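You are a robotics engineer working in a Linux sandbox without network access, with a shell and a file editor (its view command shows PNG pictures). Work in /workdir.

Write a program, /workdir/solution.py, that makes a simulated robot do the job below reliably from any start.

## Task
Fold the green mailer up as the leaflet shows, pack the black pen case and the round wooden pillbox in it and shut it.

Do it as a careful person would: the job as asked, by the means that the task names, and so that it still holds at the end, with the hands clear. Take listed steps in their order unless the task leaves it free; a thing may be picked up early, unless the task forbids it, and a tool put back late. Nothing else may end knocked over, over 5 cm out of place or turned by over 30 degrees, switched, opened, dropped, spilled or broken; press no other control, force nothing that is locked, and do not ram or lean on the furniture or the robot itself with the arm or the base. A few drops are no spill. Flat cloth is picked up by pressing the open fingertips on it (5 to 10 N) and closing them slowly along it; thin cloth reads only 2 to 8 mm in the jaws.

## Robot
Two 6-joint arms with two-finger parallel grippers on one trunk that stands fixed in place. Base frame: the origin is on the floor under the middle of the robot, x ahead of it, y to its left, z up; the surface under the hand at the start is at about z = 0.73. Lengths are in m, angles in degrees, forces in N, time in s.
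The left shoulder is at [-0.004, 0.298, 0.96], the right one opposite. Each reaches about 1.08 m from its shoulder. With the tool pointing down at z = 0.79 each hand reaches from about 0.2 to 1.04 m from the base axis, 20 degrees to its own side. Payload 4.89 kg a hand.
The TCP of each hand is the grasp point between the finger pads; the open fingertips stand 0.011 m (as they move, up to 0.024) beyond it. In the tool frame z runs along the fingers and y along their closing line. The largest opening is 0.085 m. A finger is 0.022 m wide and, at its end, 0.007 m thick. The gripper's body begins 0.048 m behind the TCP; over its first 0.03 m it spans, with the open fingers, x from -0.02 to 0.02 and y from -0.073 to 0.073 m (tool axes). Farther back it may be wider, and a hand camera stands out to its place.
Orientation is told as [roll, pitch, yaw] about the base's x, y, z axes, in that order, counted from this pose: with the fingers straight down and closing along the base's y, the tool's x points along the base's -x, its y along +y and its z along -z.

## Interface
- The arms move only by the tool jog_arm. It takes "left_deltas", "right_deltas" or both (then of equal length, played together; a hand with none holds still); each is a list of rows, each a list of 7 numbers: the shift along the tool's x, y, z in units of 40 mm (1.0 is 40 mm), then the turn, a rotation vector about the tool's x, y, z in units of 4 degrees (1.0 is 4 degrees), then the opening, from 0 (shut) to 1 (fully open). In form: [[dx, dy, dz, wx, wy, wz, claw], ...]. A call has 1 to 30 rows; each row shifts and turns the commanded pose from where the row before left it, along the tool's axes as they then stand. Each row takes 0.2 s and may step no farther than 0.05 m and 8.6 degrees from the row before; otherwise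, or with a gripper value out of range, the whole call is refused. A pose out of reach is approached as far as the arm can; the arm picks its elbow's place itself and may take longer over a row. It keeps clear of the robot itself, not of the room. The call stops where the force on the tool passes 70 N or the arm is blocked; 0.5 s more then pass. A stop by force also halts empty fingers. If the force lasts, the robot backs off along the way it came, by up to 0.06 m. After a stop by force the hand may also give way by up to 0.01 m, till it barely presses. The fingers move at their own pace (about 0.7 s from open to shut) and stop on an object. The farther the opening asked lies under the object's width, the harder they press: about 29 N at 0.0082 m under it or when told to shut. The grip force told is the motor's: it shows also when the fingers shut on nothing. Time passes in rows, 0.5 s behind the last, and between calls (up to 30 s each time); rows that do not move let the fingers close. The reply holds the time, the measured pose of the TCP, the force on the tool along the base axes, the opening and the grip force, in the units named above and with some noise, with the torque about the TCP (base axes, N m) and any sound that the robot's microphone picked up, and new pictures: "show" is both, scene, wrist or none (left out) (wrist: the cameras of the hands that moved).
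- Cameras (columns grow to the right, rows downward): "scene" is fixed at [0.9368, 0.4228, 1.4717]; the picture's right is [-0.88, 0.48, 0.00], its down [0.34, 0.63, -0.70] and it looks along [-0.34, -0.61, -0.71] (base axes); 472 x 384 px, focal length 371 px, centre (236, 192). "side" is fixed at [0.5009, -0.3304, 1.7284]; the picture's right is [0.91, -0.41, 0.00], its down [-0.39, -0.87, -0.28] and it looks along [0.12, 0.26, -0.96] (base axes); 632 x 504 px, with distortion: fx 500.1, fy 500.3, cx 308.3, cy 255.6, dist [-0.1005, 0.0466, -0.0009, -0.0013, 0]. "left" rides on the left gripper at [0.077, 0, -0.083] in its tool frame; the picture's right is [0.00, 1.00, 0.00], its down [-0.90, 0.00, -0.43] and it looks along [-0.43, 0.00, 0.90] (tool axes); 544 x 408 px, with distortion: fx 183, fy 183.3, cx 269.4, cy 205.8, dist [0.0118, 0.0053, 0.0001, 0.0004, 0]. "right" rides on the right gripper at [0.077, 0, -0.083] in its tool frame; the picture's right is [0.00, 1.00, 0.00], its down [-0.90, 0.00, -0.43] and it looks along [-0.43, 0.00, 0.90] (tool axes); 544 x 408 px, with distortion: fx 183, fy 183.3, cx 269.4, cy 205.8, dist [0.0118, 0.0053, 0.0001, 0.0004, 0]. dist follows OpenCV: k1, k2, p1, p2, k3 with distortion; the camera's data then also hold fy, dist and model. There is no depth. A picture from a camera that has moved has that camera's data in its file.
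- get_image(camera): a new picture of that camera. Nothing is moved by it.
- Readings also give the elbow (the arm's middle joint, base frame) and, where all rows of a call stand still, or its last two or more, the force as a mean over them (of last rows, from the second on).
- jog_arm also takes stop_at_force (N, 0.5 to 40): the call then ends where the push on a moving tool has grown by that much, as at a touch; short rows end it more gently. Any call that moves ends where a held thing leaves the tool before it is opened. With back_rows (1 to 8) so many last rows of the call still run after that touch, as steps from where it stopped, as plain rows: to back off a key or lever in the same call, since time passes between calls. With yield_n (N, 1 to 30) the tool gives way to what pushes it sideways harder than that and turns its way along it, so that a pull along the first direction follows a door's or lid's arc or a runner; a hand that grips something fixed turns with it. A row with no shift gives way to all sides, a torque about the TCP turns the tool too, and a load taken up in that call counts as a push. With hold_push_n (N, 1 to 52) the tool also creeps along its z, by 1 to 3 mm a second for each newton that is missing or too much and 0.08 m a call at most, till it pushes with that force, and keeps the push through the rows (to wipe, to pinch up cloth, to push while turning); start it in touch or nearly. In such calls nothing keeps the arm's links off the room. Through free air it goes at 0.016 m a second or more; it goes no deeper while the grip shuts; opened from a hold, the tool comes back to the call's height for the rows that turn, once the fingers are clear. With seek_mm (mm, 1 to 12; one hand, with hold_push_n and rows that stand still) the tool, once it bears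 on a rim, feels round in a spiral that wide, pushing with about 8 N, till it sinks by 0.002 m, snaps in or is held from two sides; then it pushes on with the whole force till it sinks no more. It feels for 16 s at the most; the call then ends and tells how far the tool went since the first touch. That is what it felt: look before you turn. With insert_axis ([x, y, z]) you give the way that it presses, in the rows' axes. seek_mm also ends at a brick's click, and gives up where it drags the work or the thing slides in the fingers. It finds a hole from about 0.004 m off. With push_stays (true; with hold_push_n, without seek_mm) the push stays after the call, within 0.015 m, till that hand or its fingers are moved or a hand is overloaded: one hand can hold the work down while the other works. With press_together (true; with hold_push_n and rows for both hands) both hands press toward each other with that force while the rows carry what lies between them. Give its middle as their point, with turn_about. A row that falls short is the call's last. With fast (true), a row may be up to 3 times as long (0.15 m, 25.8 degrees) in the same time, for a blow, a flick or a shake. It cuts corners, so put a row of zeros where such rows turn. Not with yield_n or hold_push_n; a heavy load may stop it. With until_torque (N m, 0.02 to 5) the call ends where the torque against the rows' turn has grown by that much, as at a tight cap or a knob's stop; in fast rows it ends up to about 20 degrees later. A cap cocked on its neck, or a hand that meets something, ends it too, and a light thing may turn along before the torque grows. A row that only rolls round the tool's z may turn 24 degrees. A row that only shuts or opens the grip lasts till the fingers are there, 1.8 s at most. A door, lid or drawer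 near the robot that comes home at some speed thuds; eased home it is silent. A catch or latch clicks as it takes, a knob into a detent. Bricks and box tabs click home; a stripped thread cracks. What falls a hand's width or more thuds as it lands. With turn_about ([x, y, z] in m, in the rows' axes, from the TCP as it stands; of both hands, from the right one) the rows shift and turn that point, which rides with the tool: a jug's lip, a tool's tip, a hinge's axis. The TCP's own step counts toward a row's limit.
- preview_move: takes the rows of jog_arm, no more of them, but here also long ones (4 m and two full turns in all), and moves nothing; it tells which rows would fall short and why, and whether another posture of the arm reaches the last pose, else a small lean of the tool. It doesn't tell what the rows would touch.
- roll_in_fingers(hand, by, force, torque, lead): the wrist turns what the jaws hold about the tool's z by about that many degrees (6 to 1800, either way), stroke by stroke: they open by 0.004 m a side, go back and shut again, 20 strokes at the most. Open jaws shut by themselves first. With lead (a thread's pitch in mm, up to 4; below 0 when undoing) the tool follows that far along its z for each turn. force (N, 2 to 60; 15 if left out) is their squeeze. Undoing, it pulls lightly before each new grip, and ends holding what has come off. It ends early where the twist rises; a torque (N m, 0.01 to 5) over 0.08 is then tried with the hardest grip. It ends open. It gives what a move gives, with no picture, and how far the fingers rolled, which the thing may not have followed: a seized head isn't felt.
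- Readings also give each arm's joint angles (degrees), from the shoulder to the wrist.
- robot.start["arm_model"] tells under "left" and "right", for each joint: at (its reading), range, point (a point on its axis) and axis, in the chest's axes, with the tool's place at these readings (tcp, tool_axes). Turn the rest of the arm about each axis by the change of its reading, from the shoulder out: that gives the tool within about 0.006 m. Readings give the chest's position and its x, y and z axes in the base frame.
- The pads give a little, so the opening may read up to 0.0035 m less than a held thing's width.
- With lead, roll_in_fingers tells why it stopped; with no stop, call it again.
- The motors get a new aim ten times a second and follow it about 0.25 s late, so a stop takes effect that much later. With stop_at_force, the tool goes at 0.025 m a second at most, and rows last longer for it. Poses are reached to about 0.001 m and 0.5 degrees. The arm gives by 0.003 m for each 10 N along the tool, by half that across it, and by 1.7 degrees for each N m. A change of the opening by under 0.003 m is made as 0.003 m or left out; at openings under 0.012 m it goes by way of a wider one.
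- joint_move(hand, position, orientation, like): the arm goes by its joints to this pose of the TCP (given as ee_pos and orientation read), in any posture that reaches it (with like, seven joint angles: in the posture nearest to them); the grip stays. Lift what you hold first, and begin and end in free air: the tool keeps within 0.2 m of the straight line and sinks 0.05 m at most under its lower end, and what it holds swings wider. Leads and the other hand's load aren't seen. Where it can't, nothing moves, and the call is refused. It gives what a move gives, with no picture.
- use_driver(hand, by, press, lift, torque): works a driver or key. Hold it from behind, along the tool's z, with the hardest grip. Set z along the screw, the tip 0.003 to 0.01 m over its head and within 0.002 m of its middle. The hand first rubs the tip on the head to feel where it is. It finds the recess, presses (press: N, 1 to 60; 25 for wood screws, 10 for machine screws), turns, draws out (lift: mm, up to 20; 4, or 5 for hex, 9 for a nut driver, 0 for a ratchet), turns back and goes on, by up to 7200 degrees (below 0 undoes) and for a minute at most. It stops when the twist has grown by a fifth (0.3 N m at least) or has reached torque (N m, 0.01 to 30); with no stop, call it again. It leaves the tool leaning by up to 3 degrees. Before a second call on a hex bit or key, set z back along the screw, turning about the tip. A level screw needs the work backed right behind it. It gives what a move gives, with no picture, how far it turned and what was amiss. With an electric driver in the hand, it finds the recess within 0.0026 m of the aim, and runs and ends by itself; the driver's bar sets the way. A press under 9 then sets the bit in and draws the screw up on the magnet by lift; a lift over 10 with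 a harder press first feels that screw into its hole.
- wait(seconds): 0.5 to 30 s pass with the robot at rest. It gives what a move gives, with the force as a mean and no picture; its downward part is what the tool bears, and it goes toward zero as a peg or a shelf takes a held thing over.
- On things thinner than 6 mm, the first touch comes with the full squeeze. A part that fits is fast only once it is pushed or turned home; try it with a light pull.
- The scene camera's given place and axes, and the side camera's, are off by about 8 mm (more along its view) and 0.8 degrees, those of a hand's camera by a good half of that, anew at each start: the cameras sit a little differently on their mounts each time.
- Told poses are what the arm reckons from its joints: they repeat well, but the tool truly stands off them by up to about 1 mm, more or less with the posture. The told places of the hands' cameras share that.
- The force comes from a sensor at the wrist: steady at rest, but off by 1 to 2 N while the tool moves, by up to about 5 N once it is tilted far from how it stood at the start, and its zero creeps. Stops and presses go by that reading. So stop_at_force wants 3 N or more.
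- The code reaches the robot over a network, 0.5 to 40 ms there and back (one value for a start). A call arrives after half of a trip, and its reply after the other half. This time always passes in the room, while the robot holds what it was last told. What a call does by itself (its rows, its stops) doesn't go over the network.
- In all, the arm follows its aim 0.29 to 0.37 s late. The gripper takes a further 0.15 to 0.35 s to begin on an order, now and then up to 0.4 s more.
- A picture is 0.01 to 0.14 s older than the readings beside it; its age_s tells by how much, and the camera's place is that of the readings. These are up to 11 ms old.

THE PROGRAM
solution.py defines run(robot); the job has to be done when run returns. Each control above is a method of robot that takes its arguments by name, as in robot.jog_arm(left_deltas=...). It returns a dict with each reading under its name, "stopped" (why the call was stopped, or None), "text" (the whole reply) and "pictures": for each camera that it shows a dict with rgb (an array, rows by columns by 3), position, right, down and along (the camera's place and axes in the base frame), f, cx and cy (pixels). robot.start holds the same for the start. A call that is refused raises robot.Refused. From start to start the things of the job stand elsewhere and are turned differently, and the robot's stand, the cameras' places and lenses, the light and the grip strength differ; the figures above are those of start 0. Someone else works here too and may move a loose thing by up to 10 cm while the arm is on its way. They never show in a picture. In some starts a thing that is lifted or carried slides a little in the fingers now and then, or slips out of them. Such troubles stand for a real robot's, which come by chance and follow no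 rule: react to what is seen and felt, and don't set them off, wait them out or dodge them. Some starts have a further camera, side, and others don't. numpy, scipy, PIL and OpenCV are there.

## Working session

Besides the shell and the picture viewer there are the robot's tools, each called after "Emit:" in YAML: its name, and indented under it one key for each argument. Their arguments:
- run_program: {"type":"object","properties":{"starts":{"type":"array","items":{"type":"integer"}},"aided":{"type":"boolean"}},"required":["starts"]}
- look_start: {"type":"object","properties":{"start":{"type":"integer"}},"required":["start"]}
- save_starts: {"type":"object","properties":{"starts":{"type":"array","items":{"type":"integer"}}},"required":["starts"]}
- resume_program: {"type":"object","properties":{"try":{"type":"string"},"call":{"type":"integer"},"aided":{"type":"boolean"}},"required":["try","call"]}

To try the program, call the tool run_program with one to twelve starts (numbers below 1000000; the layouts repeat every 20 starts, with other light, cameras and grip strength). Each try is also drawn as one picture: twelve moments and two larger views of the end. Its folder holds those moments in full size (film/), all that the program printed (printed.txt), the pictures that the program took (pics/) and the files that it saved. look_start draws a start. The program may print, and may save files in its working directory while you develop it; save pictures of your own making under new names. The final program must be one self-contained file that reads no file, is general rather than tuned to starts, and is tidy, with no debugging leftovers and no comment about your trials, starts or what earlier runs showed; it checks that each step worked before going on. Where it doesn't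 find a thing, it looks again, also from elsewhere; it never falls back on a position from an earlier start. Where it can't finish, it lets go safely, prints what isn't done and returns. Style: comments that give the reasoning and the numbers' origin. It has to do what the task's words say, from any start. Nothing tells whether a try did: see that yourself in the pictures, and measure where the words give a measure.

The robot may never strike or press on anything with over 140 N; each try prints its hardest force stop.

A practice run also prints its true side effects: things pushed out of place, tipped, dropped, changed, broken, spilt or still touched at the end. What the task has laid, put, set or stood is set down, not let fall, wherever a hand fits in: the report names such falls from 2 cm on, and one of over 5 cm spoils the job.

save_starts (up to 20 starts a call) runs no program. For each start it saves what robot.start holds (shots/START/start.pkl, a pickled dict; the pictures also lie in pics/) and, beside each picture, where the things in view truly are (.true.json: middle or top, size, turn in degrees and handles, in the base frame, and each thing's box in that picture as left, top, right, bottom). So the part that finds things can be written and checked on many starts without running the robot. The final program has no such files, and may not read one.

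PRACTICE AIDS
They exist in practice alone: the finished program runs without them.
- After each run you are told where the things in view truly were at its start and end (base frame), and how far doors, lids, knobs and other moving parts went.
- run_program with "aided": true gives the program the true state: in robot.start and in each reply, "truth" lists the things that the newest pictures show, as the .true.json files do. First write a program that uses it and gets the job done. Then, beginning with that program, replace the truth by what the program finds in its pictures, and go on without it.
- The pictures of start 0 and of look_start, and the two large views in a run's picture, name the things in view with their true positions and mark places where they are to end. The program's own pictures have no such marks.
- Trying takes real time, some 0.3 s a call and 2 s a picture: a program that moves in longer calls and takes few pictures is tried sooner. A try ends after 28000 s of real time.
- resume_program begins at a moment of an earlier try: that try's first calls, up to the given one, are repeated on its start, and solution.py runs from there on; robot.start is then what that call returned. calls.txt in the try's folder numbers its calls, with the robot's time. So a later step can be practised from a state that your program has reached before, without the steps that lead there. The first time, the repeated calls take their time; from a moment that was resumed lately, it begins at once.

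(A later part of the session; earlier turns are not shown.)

```bash
cd /workdir
cat > dev/geo.py <<'E'
import numpy as np, math, cv2, pickle
from scipy.spatial.transform import Rotation as Rot
from scipy.spatial import cKDTree
def rot(axis, deg):
    a = np.asarray(axis, float); return Rot.from_rotvec(a/np.linalg.norm(a)*math.radians(deg)).as_matrix()
def mir(P): return [(-x,y) for x,y in P]
EAR=[(90,59),(140,59),(143,62),(143,103),(119,118),(90,120)]
WING=[(82,124),(97,128),(112,138),(127,153),(139,172),(139,205),(82,224)]
PAN={'base':(None,None,None,[(-93,-56.5),(93,-56.5),(93,56.5),(-93,56.5)]),
 'front':('base',(0,-56.5),(-1,0,0),[(-90,-56.5),(90,-56.5),(90,-121),(-90,-121)]),
 'back':('base',(0,56.5),(1,0,0),[(-90,56.5),(90,56.5),(90,121.5),(-90,121.5)]),
 'lid':('back',(0,121.5),(1,0,0),[(-82,121.5),(82,121.5),(82,231),(-82,231)]),
 'flap':('lid',(0,231.2),(1,0,0),[(-78,231),(78,231),(78,272),(73,283),(62,290),(-62,290),(-73,283),(-78,272)])}
for n,s in (('R',1),('L',-1)):
    f=lambda P:[(s*x,y) for x,y in P]; ax=(0,-s,0)
    PAN['fear'+n]=('front',(s*90,0),ax,f([(x,-y) for x,y in EAR]))
    PAN['bear'+n]=('back',(s*90,0),ax,f(EAR))
    PAN['wing'+n]=('lid',(s*82,0),ax,f(WING))
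    PAN['out'+n]=('base',(s*93.3,0),ax,f([(93.3,-58),(158.3,-58),(158.3,58),(93.3,58)]))
    PAN['top'+n]=('out'+n,(s*158.3,0),ax,f([(158.3,-54),(165.2,-54),(165.2,54),(158.3,54)]))
    PAN['in'+n]=('top'+n,(s*165.2,0),ax,f([(165.2,-53.5),(229,-51),(229,51),(165.2,53.5)]))
def frames(A):
    T={}
    for n,(par,piv,ax,P) in PAN.items():
        if par is None: T[n]=(np.eye(3),np.array([0,0,1.5])); continue
        R0,t0=T[par]; R=rot(ax,A.get(n,0)); p=np.array([*piv,0.])
        T[n]=(R0@R,t0+R0@(p-R@p))
    return T
def on(A,n,x,y,d=0):
    R,t=frames(A)[n]; return t+R@np.array([x,y,d],float)
def tiplen(w): return 11+math.sqrt(57.5**2-(w/2-5.7)**2)-44
def hand_parts(w):
    """convex prisms: (name, yz polygon, x half range); z forward from TCP"""
    h=w/2; t=tiplen(w); P=[]
    k=w/85
    knee=(60+12*k,-68-27*k)
    for s in (1,-1):
        m=lambda L:[(s*a,b) for a,b in L]
        P.append(('tip%d'%s,m([(h,t),(h+7,t),(h+12,t-9),(h+12,t-42),(h,t-42)]),(-11,11)))
        P.append(('fol',m([(h,t-42),(h+14,t-42),(h+31,t-50),(h+31,t-56),(h+2,t-52)]),(-14,14)))
        P.append(('coup',m([(h+31,t-50),(knee[0]+3,knee[1]),(knee[0]-4,knee[1]-7),(36,-85),(h+20,t-56)]),(-14,14)))
        P.append(('link',m([(h+1,t-45),(h+13,t-45),(20,-84),(7,-84)]),(-19.5,19.5)))
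    P.append(('palm',[(-20,-50),(20,-50),(42,-80),(42,-90),(-42,-90),(-42,-80)],(-15,15)))
    P.append(('body',[(-42,-90),(42,-90),(38,-210),(-38,-210)],(-38,38)))
    P.append(('cam',[(-20,-83),(20,-83),(20,-130),(-20,-130)],(60,105)))
    P.append(('box',[(-20,-85),(20,-85),(20,-135),(-20,-135)],(-58,-30)))
    return P
_c={}
def hand_pts(w):
    w=round(w)
    if w in _c: return _c[w]
    pts=[];lab=[]
    for n,poly,(x0,x1) in hand_parts(w):
        poly=np.array(poly,float)
        for a,b in zip(poly,np.roll(poly,-1,0)):
            for u in np.linspace(0,1,int(np.linalg.norm(b-a)/5)+2)[:-1]:
                for x in np.linspace(x0,x1,int((x1-x0)/8)+2):
                    q=a+(b-a)*u
                    if n=='body' and math.hypot(x,q[0])>44: continue
                    pts.append((x,*q)); lab.append(n)
    _c[w]=np.array(pts),np.array(lab); return _c[w]
def polydist(Q,poly):
    poly=np.array(poly,float); d=np.full(len(Q),1e9); cr=[]
    for a,b in zip(poly,np.roll(poly,-1,0)):
        e=b-a; u=np.clip((Q[:,:2]-a)@e/(e@e),0,1); d=np.minimum(d,np.linalg.norm(Q[:,:2]-a-u[:,None]*e,axis=1))
        cr.append(e[0]*(Q[:,1]-a[1])-e[1]*(Q[:,0]-a[0]))
    cr=np.array(cr); ins=(cr>=0).all(0)|(cr<=0).all(0)
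    return np.hypot(np.where(ins,0,d),Q[:,2])-1.5
def clear(A,p,R,w,edge=-1e9,lim=12):
    """p = TCP (mm). returns {(part,panel):clearance}"""
    pts,lab=hand_pts(w); W=p+pts@R.T; o={}
    for n,(Rn,tn) in frames(A).items():
        d=polydist((W-tn)@Rn,PAN[n][3])
        for l in set(lab[d<lim]): o[l,n]=d[lab==l].min()
    d=np.hypot(np.maximum(W[:,2],0),np.maximum(edge-W[:,1],0))
    for l in set(lab[d<lim]): o[l,'table']=d[lab==l].min()
    return o
def hh(a,b):
    A=a[0]+hand_pts(a[2])[0]@a[1].T; B=b[0]+hand_pts(b[2])[0]@b[1].T
    return cKDTree(A).query(B)[0].min()
def fmt(o): return ' '.join(f'{a}/{b}:{v:.0f}' for (a,b),v in sorted(o.items(),key=lambda x:x[1]))
def draw(A,hands,az=20,el=25,sc=1.1,size=(460,420),ctr=(0,0,90)):
    V=rot([1,0,0],-(90-el))@rot([0,0,1],-az); faces=[]
    for n,(R,t) in frames(A).items(): faces.append((t+np.c_[np.array(PAN[n][3],float),np.zeros(len(PAN[n][3]))]@R.T,(70,160,80)))
    for (p,R,w),col in zip(hands,((200,120,60),(90,90,220))):
        for n,poly,(x0,x1) in hand_parts(w):
            a=[p+R@np.array([x0,*q]) for q in poly]; b=[p+R@np.array([x1,*q]) for q in poly]
            faces+=[(np.array(a),col),(np.array(b),col)]+[(np.array([a[i-1],a[i],b[i],b[i-1]]),col) for i in range(len(a))]
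    im=np.full((size[1],size[0],3),255,np.uint8); zb=np.full(im.shape[:2],-1e9)
    yy,xx=np.mgrid[:size[1],:size[0]]
    for F,col in faces:
        Q=(F-ctr)@V.T; uv=np.c_[size[0]/2+Q[:,0]*sc,size[1]/2-Q[:,1]*sc]
        c,_,rk,_=np.linalg.lstsq(np.c_[uv,np.ones(len(uv))],Q[:,2],rcond=1e-6)
        if rk<3: continue
        m=np.zeros(im.shape[:2],np.uint8); cv2.fillPoly(m,[np.round(uv).astype(np.int32)],1); cv2.polylines(m,[np.round(uv).astype(np.int32)],True,2)
        z=np.clip(c[0]*xx+c[1]*yy+c[2],Q[:,2].min(),Q[:,2].max()); k=(m>0)&(z>zb-0.3); zb[k]=z[k]
        sh=0.6+0.4/np.sqrt(1+(c[0]*sc)**2+(c[1]*sc)**2)
        im[k]=np.array(col)*sh; im[k&(m==2)]=0
    return im
# ---- arms
class Arm:
    def __init__(s,start,h):
        m=start['arm_model'][h]; idx=[0,1,3,4,5,6]
        s.at=np.array(m['at'])[idx]; s.rng=np.array(m['range'])[idx]; s.pt=np.array(m['point'])[idx]+start['chest position']; s.ax=np.array(m['axis'])[idx]
        s.tcp=np.array(m['tcp'])+start['chest position']; s.R=np.array(m['tool_axes']).T; s.q=s.at.copy()
    def fk(s,q):
        R=np.eye(3);t=np.zeros(3);P=[];Ax=[]
        for i in range(6):
            P.append(R@s.pt[i]+t); Ax.append(R@s.ax[i]); Ri=rot(s.ax[i],q[i]-s.at[i]); t=t+R@(s.pt[i]-Ri@s.pt[i]); R=R@Ri
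        return R@s.tcp+t,R@s.R,np.array(P),np.array(Ax)
    def ik(s,p,Rt,q=None):
        q=(s.q if q is None else q).copy()
        for it in range(60):
            x,R,P,Ax=s.fk(q); e=np.r_[p-x,0.3*Rot.from_matrix(Rt@R.T).as_rotvec()]
            if np.linalg.norm(e)<2e-4: break
            J=np.vstack([np.cross(Ax,x-P).T,0.3*Ax.T]); d=J.T@np.linalg.solve(J@J.T+1e-4*np.eye(6),e)
            d=np.degrees(d); d*=min(1,15/np.abs(d).max()); q=np.clip(q+d,s.rng[:,0],s.rng[:,1])
        s.q=q; return q,np.linalg.norm(e)
    def links(s,q):
        x,R,P,Ax=s.fk(q); w=x-R[:,2]*0.242; out=[]
        for a,b,r in ((P[2],P[3],0.05),(P[3],P[4],0.05),(P[4],w,0.05),(w+0*w,w-R[:,2]*0.02,0.05),(w,x-R[:,2]*0.12,0.042)):
            for u in np.linspace(0,1,12): out.append([*(a+(b-a)*u),r])
        return np.array(out)
def armgap(a,b): return (np.linalg.norm(a[:,None,:3]-b[None,:,:3],axis=2)-a[:,None,3]-b[None,:,3]).min()
def lean(ax,ay,spin=0):
    """wrist leans by the rotation vector (ax toward +X, ay toward +Y) in deg; spin 0: camera toward -Y, spin 90: camera toward +X"""
    R0=np.column_stack([[0,-1,0],[-1,0,0],[0,0,-1]])
    return Rot.from_rotvec(np.radians([-ay,ax,0])).as_matrix()@rot([0,0,1],spin)@R0
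def hand(tip,R,w=0): return (np.asarray(tip,float)-R[:,2]*tiplen(w),R,w)
E
cd dev; python3 - <<'E'
from geo import *
ims=[]
for hl in ((-30,0,-40,-35,0),(-40,-5,-35,-40,-30),(-50,-5,-55,-20,0),(-30,-5,-25,-50,-90),(-30,-5,-25,-50,0),(-60,-10,-45,-30,-30)):
    H=hand((hl[0],hl[1],9),lean(*hl[2:]))
    for A in ({'back':120,'lid':8},{'back':130,'lid':8}):
        W=hand(on(A,'flap',62,255,-13),lean(50,0,0))
        print(hl,A['back'],fmt(clear(A,*H,edge=-85,lim=20)),'| hh %.0f'%hh(H,W))
    ims.append(draw(A,[H,W],az=-60,el=10,sc=0.9))
print(fmt(clear(A,*W)))
cv2.imwrite('../a.png',np.vstack([np.hstack(ims[:3]),np.hstack(ims[3:])]))
E
```

```text
(-30, 0, -40, -35, 0) 120 box/wingL:-1 tip1/base:-1 tip1/table:0 tip-1/base:0 tip-1/table:3 box/lid:7 fol/base:10 coup/base:10 coup/outL:11 body/wingL:12 cam/front:12 cam/fearL:13 fol/table:13 coup/table:13 link/base:15 fol/outL:15 body/lid:16 link/table:18 coup/fearL:19 | hh 118
(-30, 0, -40, -35, 0) 130 box/wingL:-1 tip1/base:-1 body/wingL:-1 coup/lid:-1 body/lid:-1 tip1/table:0 tip-1/base:0 palm/lid:2 tip-1/table:3 box/lid:4 body/flap:5 link/wingL:5 link/lid:5 palm/wingL:7 fol/base:10 coup/base:10 coup/outL:11 coup/wingL:12 fol/lid:12 cam/front:12 cam/fearL:13 fol/table:13 coup/table:13 link/base:15 fol/outL:15 palm/flap:16 link/table:18 coup/flap:19 coup/fearL:19 | hh 108
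(-40, -5, -35, -40, -30) 120 tip-1/base:-1 tip1/base:-1 tip1/table:0 cam/fearL:0 tip-1/table:0 box/wingL:2 box/lid:9 cam/front:14 link/base:16 box/flap:17 fol/base:18 link/table:19 cam/table:20 fol/outL:20 | hh 132
(-40, -5, -35, -40, -30) 130 tip-1/base:-1 body/wingL:-1 box/wingL:-1 box/lid:-1 tip1/base:-1 tip1/table:0 cam/fearL:0 tip-1/table:0 box/flap:1 body/lid:4 coup/wingL:11 palm/wingL:13 body/flap:14 cam/front:14 link/wingL:15 link/base:16 link/lid:17 fol/base:18 link/table:19 fol/wingL:19 cam/table:20 fol/outL:20 | hh 115
(-50, -5, -55, -20, 0) 120 box/wingL:-1 tip1/base:-1 coup/outL:-0 coup/topL:-0 body/wingL:-0 tip1/table:0 coup/table:3 tip-1/base:3 fol/outL:3 coup/inL:5 tip-1/table:6 fol/table:6 coup/wingL:7 fol/base:9 coup/lid:10 palm/wingL:11 coup/base:12 link/base:13 link/outL:14 tip1/outL:15 link/wingL:16 link/table:16 | hh 160
(-50, -5, -55, -20, 0) 130 coup/wingL:-1 body/wingL:-1 link/wingL:-1 palm/wingL:-1 tip1/base:-1 coup/lid:-1 coup/outL:-0 coup/topL:-0 tip1/table:0 coup/table:3 tip-1/base:3 fol/outL:3 fol/lid:5 coup/inL:5 fol/wingL:6 tip-1/table:6 fol/table:6 box/wingL:6 fol/base:9 link/lid:11 coup/base:12 link/base:13 link/outL:14 tip1/outL:15 link/back:15 link/table:16 link/bearL:17 palm/lid:18 tip-1/lid:20 fol/back:20 | hh 152
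(-30, -5, -25, -50, -90) 120 tip-1/base:-1 tip-1/table:0 tip1/base:2 tip1/table:5 coup/front:6 fol/front:6 fol/base:7 coup/base:7 coup/table:9 fol/table:9 coup/lid:11 coup/wingL:13 link/base:14 cam/table:15 link/table:17 cam/fearL:19 link/front:19 | hh 108
(-30, -5, -25, -50, -90) 130 coup/lid:-1 coup/wingL:-1 tip-1/base:-1 tip-1/table:0 tip1/base:2 tip1/table:5 coup/front:6 fol/front:6 fol/base:7 coup/base:7 palm/lid:8 coup/table:9 fol/table:9 body/lid:10 body/wingL:11 palm/wingL:11 body/flap:11 palm/flap:13 fol/lid:14 link/base:14 cam/table:15 link/table:17 cam/fearL:19 link/front:19 coup/flap:20 | hh 93
(-30, -5, -25, -50, 0) 120 tip1/base:-1 tip-1/base:-1 tip1/table:0 tip-1/table:1 cam/front:8 link/base:12 fol/base:12 coup/base:12 link/front:14 link/table:15 fol/table:15 coup/table:15 coup/front:15 fol/front:16 cam/fearL:16 coup/outL:17 coup/fearL:17 box/lid:20 | hh 105
(-30, -5, -25, -50, 0) 130 box/wingL:-1 tip1/base:-1 box/lid:-1 tip-1/base:-1 box/flap:-0 tip1/table:0 tip-1/table:1 cam/front:8 link/base:12 body/lid:12 fol/base:12 coup/base:12 link/front:14 link/table:15 body/wingL:15 fol/table:15 coup/table:15 coup/front:15 body/flap:16 fol/front:16 cam/fearL:16 coup/outL:17 coup/fearL:17 | hh 90
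(-60, -10, -45, -30, -30) 120 tip-1/base:-1 tip1/base:-1 box/wingL:-1 tip1/table:0 tip-1/table:1 tip1/outL:10 cam/fearL:12 link/outL:14 body/wingL:14 fol/outL:14 coup/outL:14 cam/table:15 link/table:17 link/base:17 fol/table:17 coup/table:17 fol/base:17 tip-1/outL:19 | hh 156
(-60, -10, -45, -30, -30) 130 box/wingL:-1 tip-1/base:-1 tip1/base:-1 body/wingL:-0 tip1/table:0 tip-1/table:1 tip1/outL:10 link/wingL:11 cam/fearL:12 link/outL:14 fol/outL:14 coup/outL:14 cam/table:15 palm/wingL:15 link/table:17 link/base:17 fol/table:17 coup/table:17 fol/base:17 coup/wingL:18 tip-1/outL:19 | hh 145
tip-1/flap:0 tip1/flap:4
```

View /workdir/a.png

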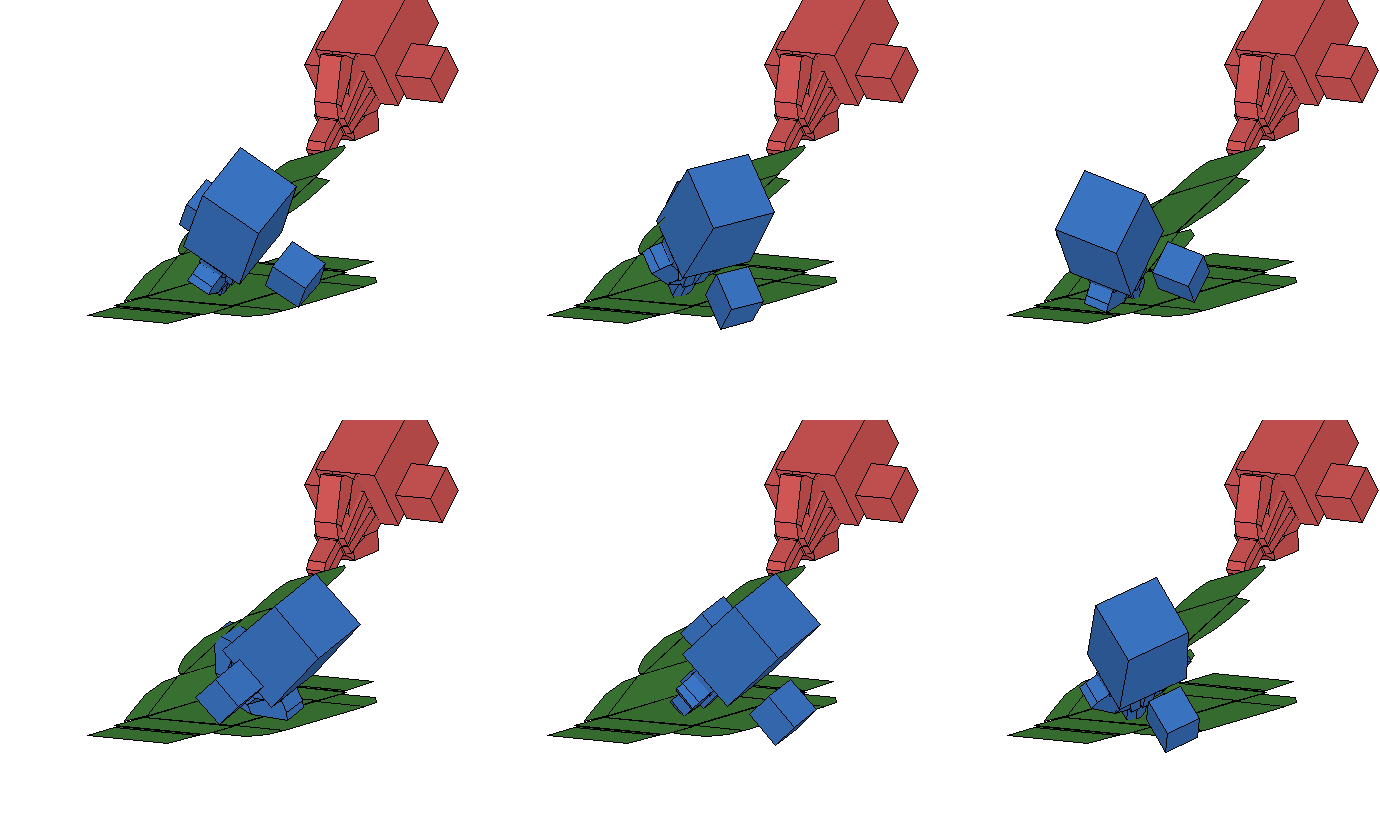

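```bash
cd /workdir; ls; ls dev runs; cat dev/lib0.py
```

```text
a.png
dev
dump.py
dump2.py
m0.png
m1.png
pics
runs
shots
solution.py
start0
dev:
blank_mean.png
cam.py
e1.py
e2.py
e3.py
e4.py
e5.py
e6.py
e7.py
geo.py
io_.py
lib0.py
mont.py

runs:
002_start0
003_start19
004_start19
005_start9
006_start9
007_start9
008_start17
009_start17
010_start17
011_start17
012_start13
013_start13
014_start13
import numpy as np, cv2, math, pickle
from scipy.spatial.transform import Rotation as Rot
np.set_printoptions(precision=4, suppress=True, linewidth=200)
DOWN = np.diag([-1., 1., -1.])
def rot(axis, deg):
    a = np.asarray(axis, float); return Rot.from_rotvec(a/np.linalg.norm(a)*math.radians(deg)).as_matrix()
def rpy(o): return Rot.from_euler('xyz', o, degrees=True).as_matrix() @ DOWN
def unit(v): v=np.asarray(v,float); return v/np.linalg.norm(v)
def frame(z, x=None, y=None):
    z=unit(z)
    if x is not None:
        x=unit(np.asarray(x,float)-z*np.dot(x,z)); y=np.cross(z,x)
    else:
        y=unit(np.asarray(y,float)-z*np.dot(y,z)); x=np.cross(y,z)
    return np.column_stack([x,y,z])
class Bot:
    def __init__(s, robot):
        s.r=robot; s.last=robot.start; s.p={}; s.R={}; s.g={}
        for h in ('left','right'):
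            s.sync(h); s.g[h]=min(1,s.last[h+'_opening']/0.085)
    def pose(s,h): return np.array(s.last[h+'_ee_pos']), rpy(s.last[h+'_orientation'])
    def sync(s,h): s.p[h],s.R[h]=s.pose(h)
    def F(s,h): return np.array(s.last[h+'_wrist_force'])
    def go(s, left=None, right=None, step=0.04, turn=7, **kw):
        """left/right: list of (p,R,g) waypoints; same count for both"""
        W={h:w for h,w in (('left',left),('right',right)) if w is not None}
        n=max(len(w) for w in W.values())
        rows={h:[] for h in W}; poses={h:[] for h in W}
        cur={h:(s.p[h],s.R[h],s.g[h]) for h in W}
        for i in range(n):
            k=1; tg={}
            for h,w in W.items():
                p,R,g=w[min(i,len(w)-1)]
                p=cur[h][0] if p is None else np.asarray(p,float); R=cur[h][1] if R is None else R; g=cur[h][2] if g is None else g
                rv=Rot.from_matrix(cur[h][1].T@R).as_rotvec()
                tg[h]=(p,R,g,rv)
                k=max(k,math.ceil(np.linalg.norm(p-cur[h][0])/step-1e-6),math.ceil(np.degrees(np.linalg.norm(rv))/turn-1e-6))
            for h in W:
                p0,R0,g0=cur[h]; p,R,g,rv=tg[h]
                for j in range(k):
                    Rj=R0@Rot.from_rotvec(rv*j/k).as_matrix()
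                    rows[h].append([*map(float,Rj.T@(p-p0)/k/0.04),*map(float,np.degrees(rv)/k/4),float(g)])
                    poses[h].append((p0+(p-p0)*(j+1)/k,R0@Rot.from_rotvec(rv*(j+1)/k).as_matrix(),g))
                cur[h]=(p,R,g)
        N=len(next(iter(rows.values())))
        for a in range(0,N,30):
            s.last=s.r.jog_arm(**{h+'_deltas':rows[h][a:a+30] for h in W},**kw)
            b=min(N,a+30)-1
            for h in W: s.p[h],s.R[h],s.g[h]=poses[h][b]
            if s.last['stopped']:
                print('STOP',s.last['stopped'][:90])
                for h in ('left','right'): s.sync(h)
                return False
        return True
    def mv(s,h,p=None,R=None,g=None,**kw): return s.go(**{h:[(p,R,g)]},**kw)
    def st(s,tag=''):
        for h in ('left','right'):
            p,R=s.pose(h)
            print(f"{tag} t={s.last['time_s']:.1f} {h[0]} p={p} err={(p-s.p[h])*1000} F={s.F(h)} o={s.last[h+'_opening']}")
    def pic(s,c):
        r=s.r.get_image(camera=c); s.tr=r.get('truth'); return r
    def angles(s,*cams):
        o={}
        for c in cams:
            r=s.pic(c)
            T=r.get('truth') or []
            if isinstance(T,dict): T=T.get('things',[])
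            for t in T:
                if 'now' in t: o[t['name'].replace('green mailer ','')]=t['now']
                elif t['name']=='green mailer': o['base']=(t['centre'],t['yaw'],t['tilt'])
        print({k:v for k,v in sorted(o.items()) if k=='base' or abs(v)>0.5}); return o
TIP=0.024
def thing(T,n):
    for t in T:
        if t['name']==n: return t
class Box:
    def __init__(s,c,yaw): s.c=np.array([c[0],c[1],0.73]); s.M=rot([0,0,1],yaw)
    def P(s,x,y,z): return s.c+s.M@np.array([x,y,z])/1000
    def V(s,x,y,z): return s.M@np.array([x,y,z],float)
    def inv(s,p): return s.M.T@(np.asarray(p)-s.c)*1000
def tcp(pt,R,off=(0,0,TIP)): return np.asarray(pt)-R@np.asarray(off)
```

```bash
cd /workdir; cat dev/geo.py; cat dev/e5.py; cat dev/e7.py; cat dev/mont.py dev/cam.py dev/io_.py
```

```text
import numpy as np, math, cv2, pickle
from scipy.spatial.transform import Rotation as Rot
from scipy.spatial import cKDTree
def rot(axis, deg):
    a = np.asarray(axis, float); return Rot.from_rotvec(a/np.linalg.norm(a)*math.radians(deg)).as_matrix()
def mir(P): return [(-x,y) for x,y in P]
EAR=[(90,59),(140,59),(143,62),(143,103),(119,118),(90,120)]
WING=[(82,124),(97,128),(112,138),(127,153),(139,172),(139,205),(82,224)]
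PAN={'base':(None,None,None,[(-93,-56.5),(93,-56.5),(93,56.5),(-93,56.5)]),
 'front':('base',(0,-56.5),(-1,0,0),[(-90,-56.5),(90,-56.5),(90,-121),(-90,-121)]),
 'back':('base',(0,56.5),(1,0,0),[(-90,56.5),(90,56.5),(90,121.5),(-90,121.5)]),
 'lid':('back',(0,121.5),(1,0,0),[(-82,121.5),(82,121.5),(82,231),(-82,231)]),
 'flap':('lid',(0,231.2),(1,0,0),[(-78,231),(78,231),(78,272),(73,283),(62,290),(-62,290),(-73,283),(-78,272)])}
for n,s in (('R',1),('L',-1)):
    f=lambda P:[(s*x,y) for x,y in P]; ax=(0,-s,0)
    PAN['fear'+n]=('front',(s*90,0),ax,f([(x,-y) for x,y in EAR]))
    PAN['bear'+n]=('back',(s*90,0),ax,f(EAR))
    PAN['wing'+n]=('lid',(s*82,0),ax,f(WING))
    PAN['out'+n]=('base',(s*93.3,0),ax,f([(93.3,-58),(158.3,-58),(158.3,58),(93.3,58)]))
    PAN['top'+n]=('out'+n,(s*158.3,0),ax,f([(158.3,-54),(165.2,-54),(165.2,54),(158.3,54)]))
    PAN['in'+n]=('top'+n,(s*165.2,0),ax,f([(165.2,-53.5),(229,-51),(229,51),(165.2,53.5)]))
def frames(A):
    T={}
    for n,(par,piv,ax,P) in PAN.items():
        if par is None: T[n]=(np.eye(3),np.array([0,0,1.5])); continue
        R0,t0=T[par]; R=rot(ax,A.get(n,0)); p=np.array([*piv,0.])
        T[n]=(R0@R,t0+R0@(p-R@p))
    return T
def on(A,n,x,y,d=0):
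    R,t=frames(A)[n]; return t+R@np.array([x,y,d],float)
def tiplen(w): return 11+math.sqrt(57.5**2-(w/2-5.7)**2)-44
def hand_parts(w):
    """convex prisms: (name, yz polygon, x half range); z forward from TCP"""
    h=w/2; t=tiplen(w); P=[]
    k=w/85
    knee=(60+12*k,-68-27*k)
    for s in (1,-1):
        m=lambda L:[(s*a,b) for a,b in L]
        P.append(('tip%d'%s,m([(h,t),(h+7,t),(h+12,t-9),(h+12,t-42),(h,t-42)]),(-11,11)))
        P.append(('fol',m([(h,t-42),(h+14,t-42),(h+31,t-50),(h+31,t-56),(h+2,t-52)]),(-14,14)))
        P.append(('coup',m([(h+31,t-50),(knee[0]+3,knee[1]),(knee[0]-4,knee[1]-7),(36,-85),(h+20,t-56)]),(-14,14)))
        P.append(('link',m([(h+1,t-45),(h+13,t-45),(20,-84),(7,-84)]),(-19.5,19.5)))
    P.append(('palm',[(-20,-50),(20,-50),(42,-80),(42,-90),(-42,-90),(-42,-80)],(-15,15)))
    P.append(('body',[(-42,-90),(42,-90),(38,-210),(-38,-210)],(-38,38)))
    P.append(('cam',[(-20,-83),(20,-83),(20,-130),(-20,-130)],(60,105)))
    P.append(('box',[(-20,-85),(20,-85),(20,-135),(-20,-135)],(-58,-30)))
    return P
_c={}
def hand_pts(w):
    w=round(w)
    if w in _c: return _c[w]
    pts=[];lab=[]
    for n,poly,(x0,x1) in hand_parts(w):
        poly=np.array(poly,float)
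        for a,b in zip(poly,np.roll(poly,-1,0)):
            for u in np.linspace(0,1,int(np.linalg.norm(b-a)/5)+2)[:-1]:
                for x in np.linspace(x0,x1,int((x1-x0)/8)+2):
                    q=a+(b-a)*u
                    if n=='body' and math.hypot(x,q[0])>44: continue
                    pts.append((x,*q)); lab.append(n)
    _c[w]=np.array(pts),np.array(lab); return _c[w]
def polydist(Q,poly):
    poly=np.array(poly,float); d=np.full(len(Q),1e9); cr=[]
    for a,b in zip(poly,np.roll(poly,-1,0)):
        e=b-a; u=np.clip((Q[:,:2]-a)@e/(e@e),0,1); d=np.minimum(d,np.linalg.norm(Q[:,:2]-a-u[:,None]*e,axis=1))
        cr.append(e[0]*(Q[:,1]-a[1])-e[1]*(Q[:,0]-a[0]))
    cr=np.array(cr); ins=(cr>=0).all(0)|(cr<=0).all(0)
    return np.hypot(np.where(ins,0,d),Q[:,2])-1.5
def clear(A,p,R,w,edge=-1e9,lim=12):
    """p = TCP (mm). returns {(part,panel):clearance}"""
    pts,lab=hand_pts(w); W=p+pts@R.T; o={}
    for n,(Rn,tn) in frames(A).items():
        d=polydist((W-tn)@Rn,PAN[n][3])
        for l in set(lab[d<lim]): o[l,n]=d[lab==l].min()
    d=np.hypot(np.maximum(W[:,2],0),np.maximum(edge-W[:,1],0))
    for l in set(lab[d<lim]): o[l,'table']=d[lab==l].min()
    return o
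def hh(a,b):
    A=a[0]+hand_pts(a[2])[0]@a[1].T; B=b[0]+hand_pts(b[2])[0]@b[1].T
    return cKDTree(A).query(B)[0].min()
def fmt(o): return ' '.join(f'{a}/{b}:{v:.0f}' for (a,b),v in sorted(o.items(),key=lambda x:x[1]))
def draw(A,hands,az=20,el=25,sc=1.1,size=(460,420),ctr=(0,0,90)):
    V=rot([1,0,0],-(90-el))@rot([0,0,1],-az); faces=[]
    for n,(R,t) in frames(A).items(): faces.append((t+np.c_[np.array(PAN[n][3],float),np.zeros(len(PAN[n][3]))]@R.T,(70,160,80)))
    for (p,R,w),col in zip(hands,((200,120,60),(90,90,220))):
        for n,poly,(x0,x1) in hand_parts(w):
            a=[p+R@np.array([x0,*q]) for q in poly]; b=[p+R@np.array([x1,*q]) for q in poly]
            faces+=[(np.array(a),col),(np.array(b),col)]+[(np.array([a[i-1],a[i],b[i],b[i-1]]),col) for i in range(len(a))]
    im=np.full((size[1],size[0],3),255,np.uint8); zb=np.full(im.shape[:2],-1e9)
    yy,xx=np.mgrid[:size[1],:size[0]]
    for F,col in faces:
        Q=(F-ctr)@V.T; uv=np.c_[size[0]/2+Q[:,0]*sc,size[1]/2-Q[:,1]*sc]
        c,_,rk,_=np.linalg.lstsq(np.c_[uv,np.ones(len(uv))],Q[:,2],rcond=1e-6)
        if rk<3: continue
        m=np.zeros(im.shape[:2],np.uint8); cv2.fillPoly(m,[np.round(uv).astype(np.int32)],1); cv2.polylines(m,[np.round(uv).astype(np.int32)],True,2)
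        z=np.clip(c[0]*xx+c[1]*yy+c[2],Q[:,2].min(),Q[:,2].max()); k=(m>0)&(z>zb-0.3); zb[k]=z[k]
        sh=0.6+0.4/np.sqrt(1+(c[0]*sc)**2+(c[1]*sc)**2)
        im[k]=np.array(col)*sh; im[k&(m==2)]=0
    return im
# ---- arms
class Arm:
    def __init__(s,start,h):
        m=start['arm_model'][h]; idx=[0,1,3,4,5,6]
        s.at=np.array(m['at'])[idx]; s.rng=np.array(m['range'])[idx]; s.pt=np.array(m['point'])[idx]+start['chest position']; s.ax=np.array(m['axis'])[idx]
        s.tcp=np.array(m['tcp'])+start['chest position']; s.R=np.array(m['tool_axes']).T; s.q=s.at.copy()
    def fk(s,q):
        R=np.eye(3);t=np.zeros(3);P=[];Ax=[]
        for i in range(6):
            P.append(R@s.pt[i]+t); Ax.append(R@s.ax[i]); Ri=rot(s.ax[i],q[i]-s.at[i]); t=t+R@(s.pt[i]-Ri@s.pt[i]); R=R@Ri
        return R@s.tcp+t,R@s.R,np.array(P),np.array(Ax)
    def ik(s,p,Rt,q=None):
        q=(s.q if q is None else q).copy()
        for it in range(60):
            x,R,P,Ax=s.fk(q); e=np.r_[p-x,0.3*Rot.from_matrix(Rt@R.T).as_rotvec()]
            if np.linalg.norm(e)<2e-4: break
            J=np.vstack([np.cross(Ax,x-P).T,0.3*Ax.T]); d=J.T@np.linalg.solve(J@J.T+1e-4*np.eye(6),e)
            d=np.degrees(d); d*=min(1,15/np.abs(d).max()); q=np.clip(q+d,s.rng[:,0],s.rng[:,1])
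        s.q=q; return q,np.linalg.norm(e)
    def links(s,q):
        x,R,P,Ax=s.fk(q); w=x-R[:,2]*0.242; out=[]
        for a,b,r in ((P[2],P[3],0.05),(P[3],P[4],0.05),(P[4],w,0.05),(w+0*w,w-R[:,2]*0.02,0.05),(w,x-R[:,2]*0.12,0.042)):
            for u in np.linspace(0,1,12): out.append([*(a+(b-a)*u),r])
        return np.array(out)
def armgap(a,b): return (np.linalg.norm(a[:,None,:3]-b[None,:,:3],axis=2)-a[:,None,3]-b[None,:,3]).min()
def lean(ax,ay,spin=0):
    """wrist leans by the rotation vector (ax toward +X, ay toward +Y) in deg; spin 0: camera toward -Y, spin 90: camera toward +X"""
    R0=np.column_stack([[0,-1,0],[-1,0,0],[0,0,-1]])
    return Rot.from_rotvec(np.radians([-ay,ax,0])).as_matrix()@rot([0,0,1],spin)@R0
def hand(tip,R,w=0): return (np.asarray(tip,float)-R[:,2]*tiplen(w),R,w)
def run(robot):
    b=Bot(robot)
    m=thing(robot.start['truth'],'green mailer'); B=Box(m['centre'],m['yaw'])
    RL=rot(B.V(0,1,0),-35)@DOWN
    b.go(left=[(tcp(B.P(0,20,60),RL),RL,0)],right=[([0.33,-0.2,0.85],DOWN,0)])
    b.mv('left',tcp(B.P(0,28,10),RL))
    b.mv('left',tcp(B.P(0,28,-3),RL)); print(b.F('left'))
    b.mv('left',tcp(B.P(0,18,-4),RL),step=0.005); print(b.F('left'))
    o=b.angles('side'); B=Box(*o['base'][:2])
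    off=(-0.011,0,TIP); X=60
    def at(a,r=55,dn=1.5):
        R=rot(B.V(0,1,0),15)@rot(B.V(1,0,0),np.interp(a,[30,90,180],[45,15,0]))@DOWN
        a=math.radians(a)
        return tcp(B.P(X,-56.5-r*math.cos(a)-dn*math.sin(a),1.5+r*math.sin(a)-dn*math.cos(a)),R,off),R,0
    R=at(0)[1]
    b.mv('right',tcp(B.P(X,-150,-15),R,off),R)
    b.go(right=[at(-10)]); F0=b.F('right'); print(F0)
    prev=-10
    for a,w in ((130,0),(130,0),(130,0),(130,20),(135,0),(138,0),(141,0)):
        b.go(right=[at(x) for x in np.linspace(prev+5,a,16)]+[(None,None,None)]*2)
        F1=b.F('right'); b.angles('right')
        if w: b.last=robot.wait(seconds=w); print('dwell',b.F('right'))
        prev=50
        b.go(right=[at(x) for x in np.linspace(a-5,prev,10)])
        print(a,F1,b.F('right'));b.angles('right')
def run(robot):
    b=Bot(robot)
    m=thing(robot.start['truth'],'green mailer'); B=Box(m['centre'],m['yaw'])
    RL=rot(B.V(0,1,0),-25)@DOWN
    R=rot(B.V(0,0,1),90)@B.M@rot([0,0,1],90)@DOWN   # camera to the right
    R=rot(B.V(0,1,0),-3)@R
    print(B.M.T@R)
    off=(-0.011,0,TIP)
    b.go(left=[(tcp(B.P(0,10,60),RL),RL,0)],right=[(tcp(B.P(240,10,80),R,off),R,0)])
    b.go(left=[(tcp(B.P(0,10,10),RL),RL,0)],right=[(tcp(B.P(240,10,10),R,off),R,0)])
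    b.mv('left',tcp(B.P(0,10,-6),RL)); print(b.F('left'))
    b.mv('right',tcp(B.P(240,10,0),R,off),R); print(b.F('right'))
    b.mv('right',tcp(B.P(215,10,0),R,off),R,stop_at_force=4,step=0.003); e=B.inv(b.p['right']+R@off); print(e,b.F('right'))
    b.mv('left',tcp(B.P(0,10,-6),RL)); print(b.F('left'))
    b.mv('right',tcp(B.P(e[0]-2,10,0),R,off),R); print(b.F('right'))
    r=e[0]-93.3
    for a,d in ((1,2.5),(3,2.7),(6,3),(10,3.3),(15,3.7),(20,4.2),(30,5),(40,6)):
        b.mv('right',tcp(B.P(93.3+(r-d)*math.cos(math.radians(a)),10,(r-d)*math.sin(math.radians(a))),R,off),R,step=0.008); print(a,B.M.T@b.F('right'),B.M.T@b.F('left')); b.angles('right')
    b.mv('right',b.p['right']+B.V(0.04,0,0));b.angles('right')
import sys
from PIL import Image, ImageDraw
# mont.py out cols scale files... ; file may be path@l,t,r,b
out,cols,sc=sys.argv[1],int(sys.argv[2]),float(sys.argv[3])
ims=[]
for f in sys.argv[4:]:
    box=None
    if '@' in f: f,b=f.split('@'); box=tuple(map(int,b.split(',')))
    im=Image.open(f).convert('RGB')
    if box: im=im.crop(box)
    im=im.resize((int(im.width*sc),int(im.height*sc)),Image.LANCZOS)
    ImageDraw.Draw(im).text((3,3),'/'.join(f.split('/')[-1:]),fill=(255,255,0))
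    ims.append(im)
W=max(i.width for i in ims);H=max(i.height for i in ims)
M=Image.new('RGB',(W*cols,H*((len(ims)+cols-1)//cols)))
for k,i in enumerate(ims): M.paste(i,((k%cols)*W,(k//cols)*H))
M.save(out)
import numpy as np, cv2
def project(pic,P):
    d=np.asarray(P,float)-pic['position']
    z=d@pic['along']; zz=np.maximum(z,1e-6); x=d@pic['right']/zz; y=d@pic['down']/zz
    r2=x*x+y*y
    ok=(z>0.02)&(r2<4)
    if 'dist' in pic:
        k1,k2,p1,p2,k3=pic['dist']; s=1+k1*r2+k2*r2**2+k3*r2**3
        x,y=x*s+2*p1*x*y+p2*(r2+2*x*x), y*s+p1*(r2+2*y*y)+2*p2*x*y
    u=pic['f']*x+pic['cx']; v=pic.get('fy',pic['f'])*y+pic['cy']
    return np.where(ok,u,-1e4),np.where(ok,v,-1e4)
def top(pic,x0,x1,y0,y1,res,z=0.73):
    X,Y=np.meshgrid(np.arange(x1,x0,-res),np.arange(y1,y0,-res),indexing='ij')
    u,v=project(pic,np.dstack([X,Y,np.full_like(X,z)]))
    return cv2.remap(pic['rgb'],u.astype(np.float32),v.astype(np.float32),cv2.INTER_LINEAR)
import json,numpy as np,cv2
def load(f):
    p=json.load(open(f[:-4]+'.json'))
    for k in ('position','right','down','along','dist'):
        if k in p: p[k]=np.array(p[k],float)
    p['rgb']=cv2.imread(f)[:,:,::-1].copy(); return p
```

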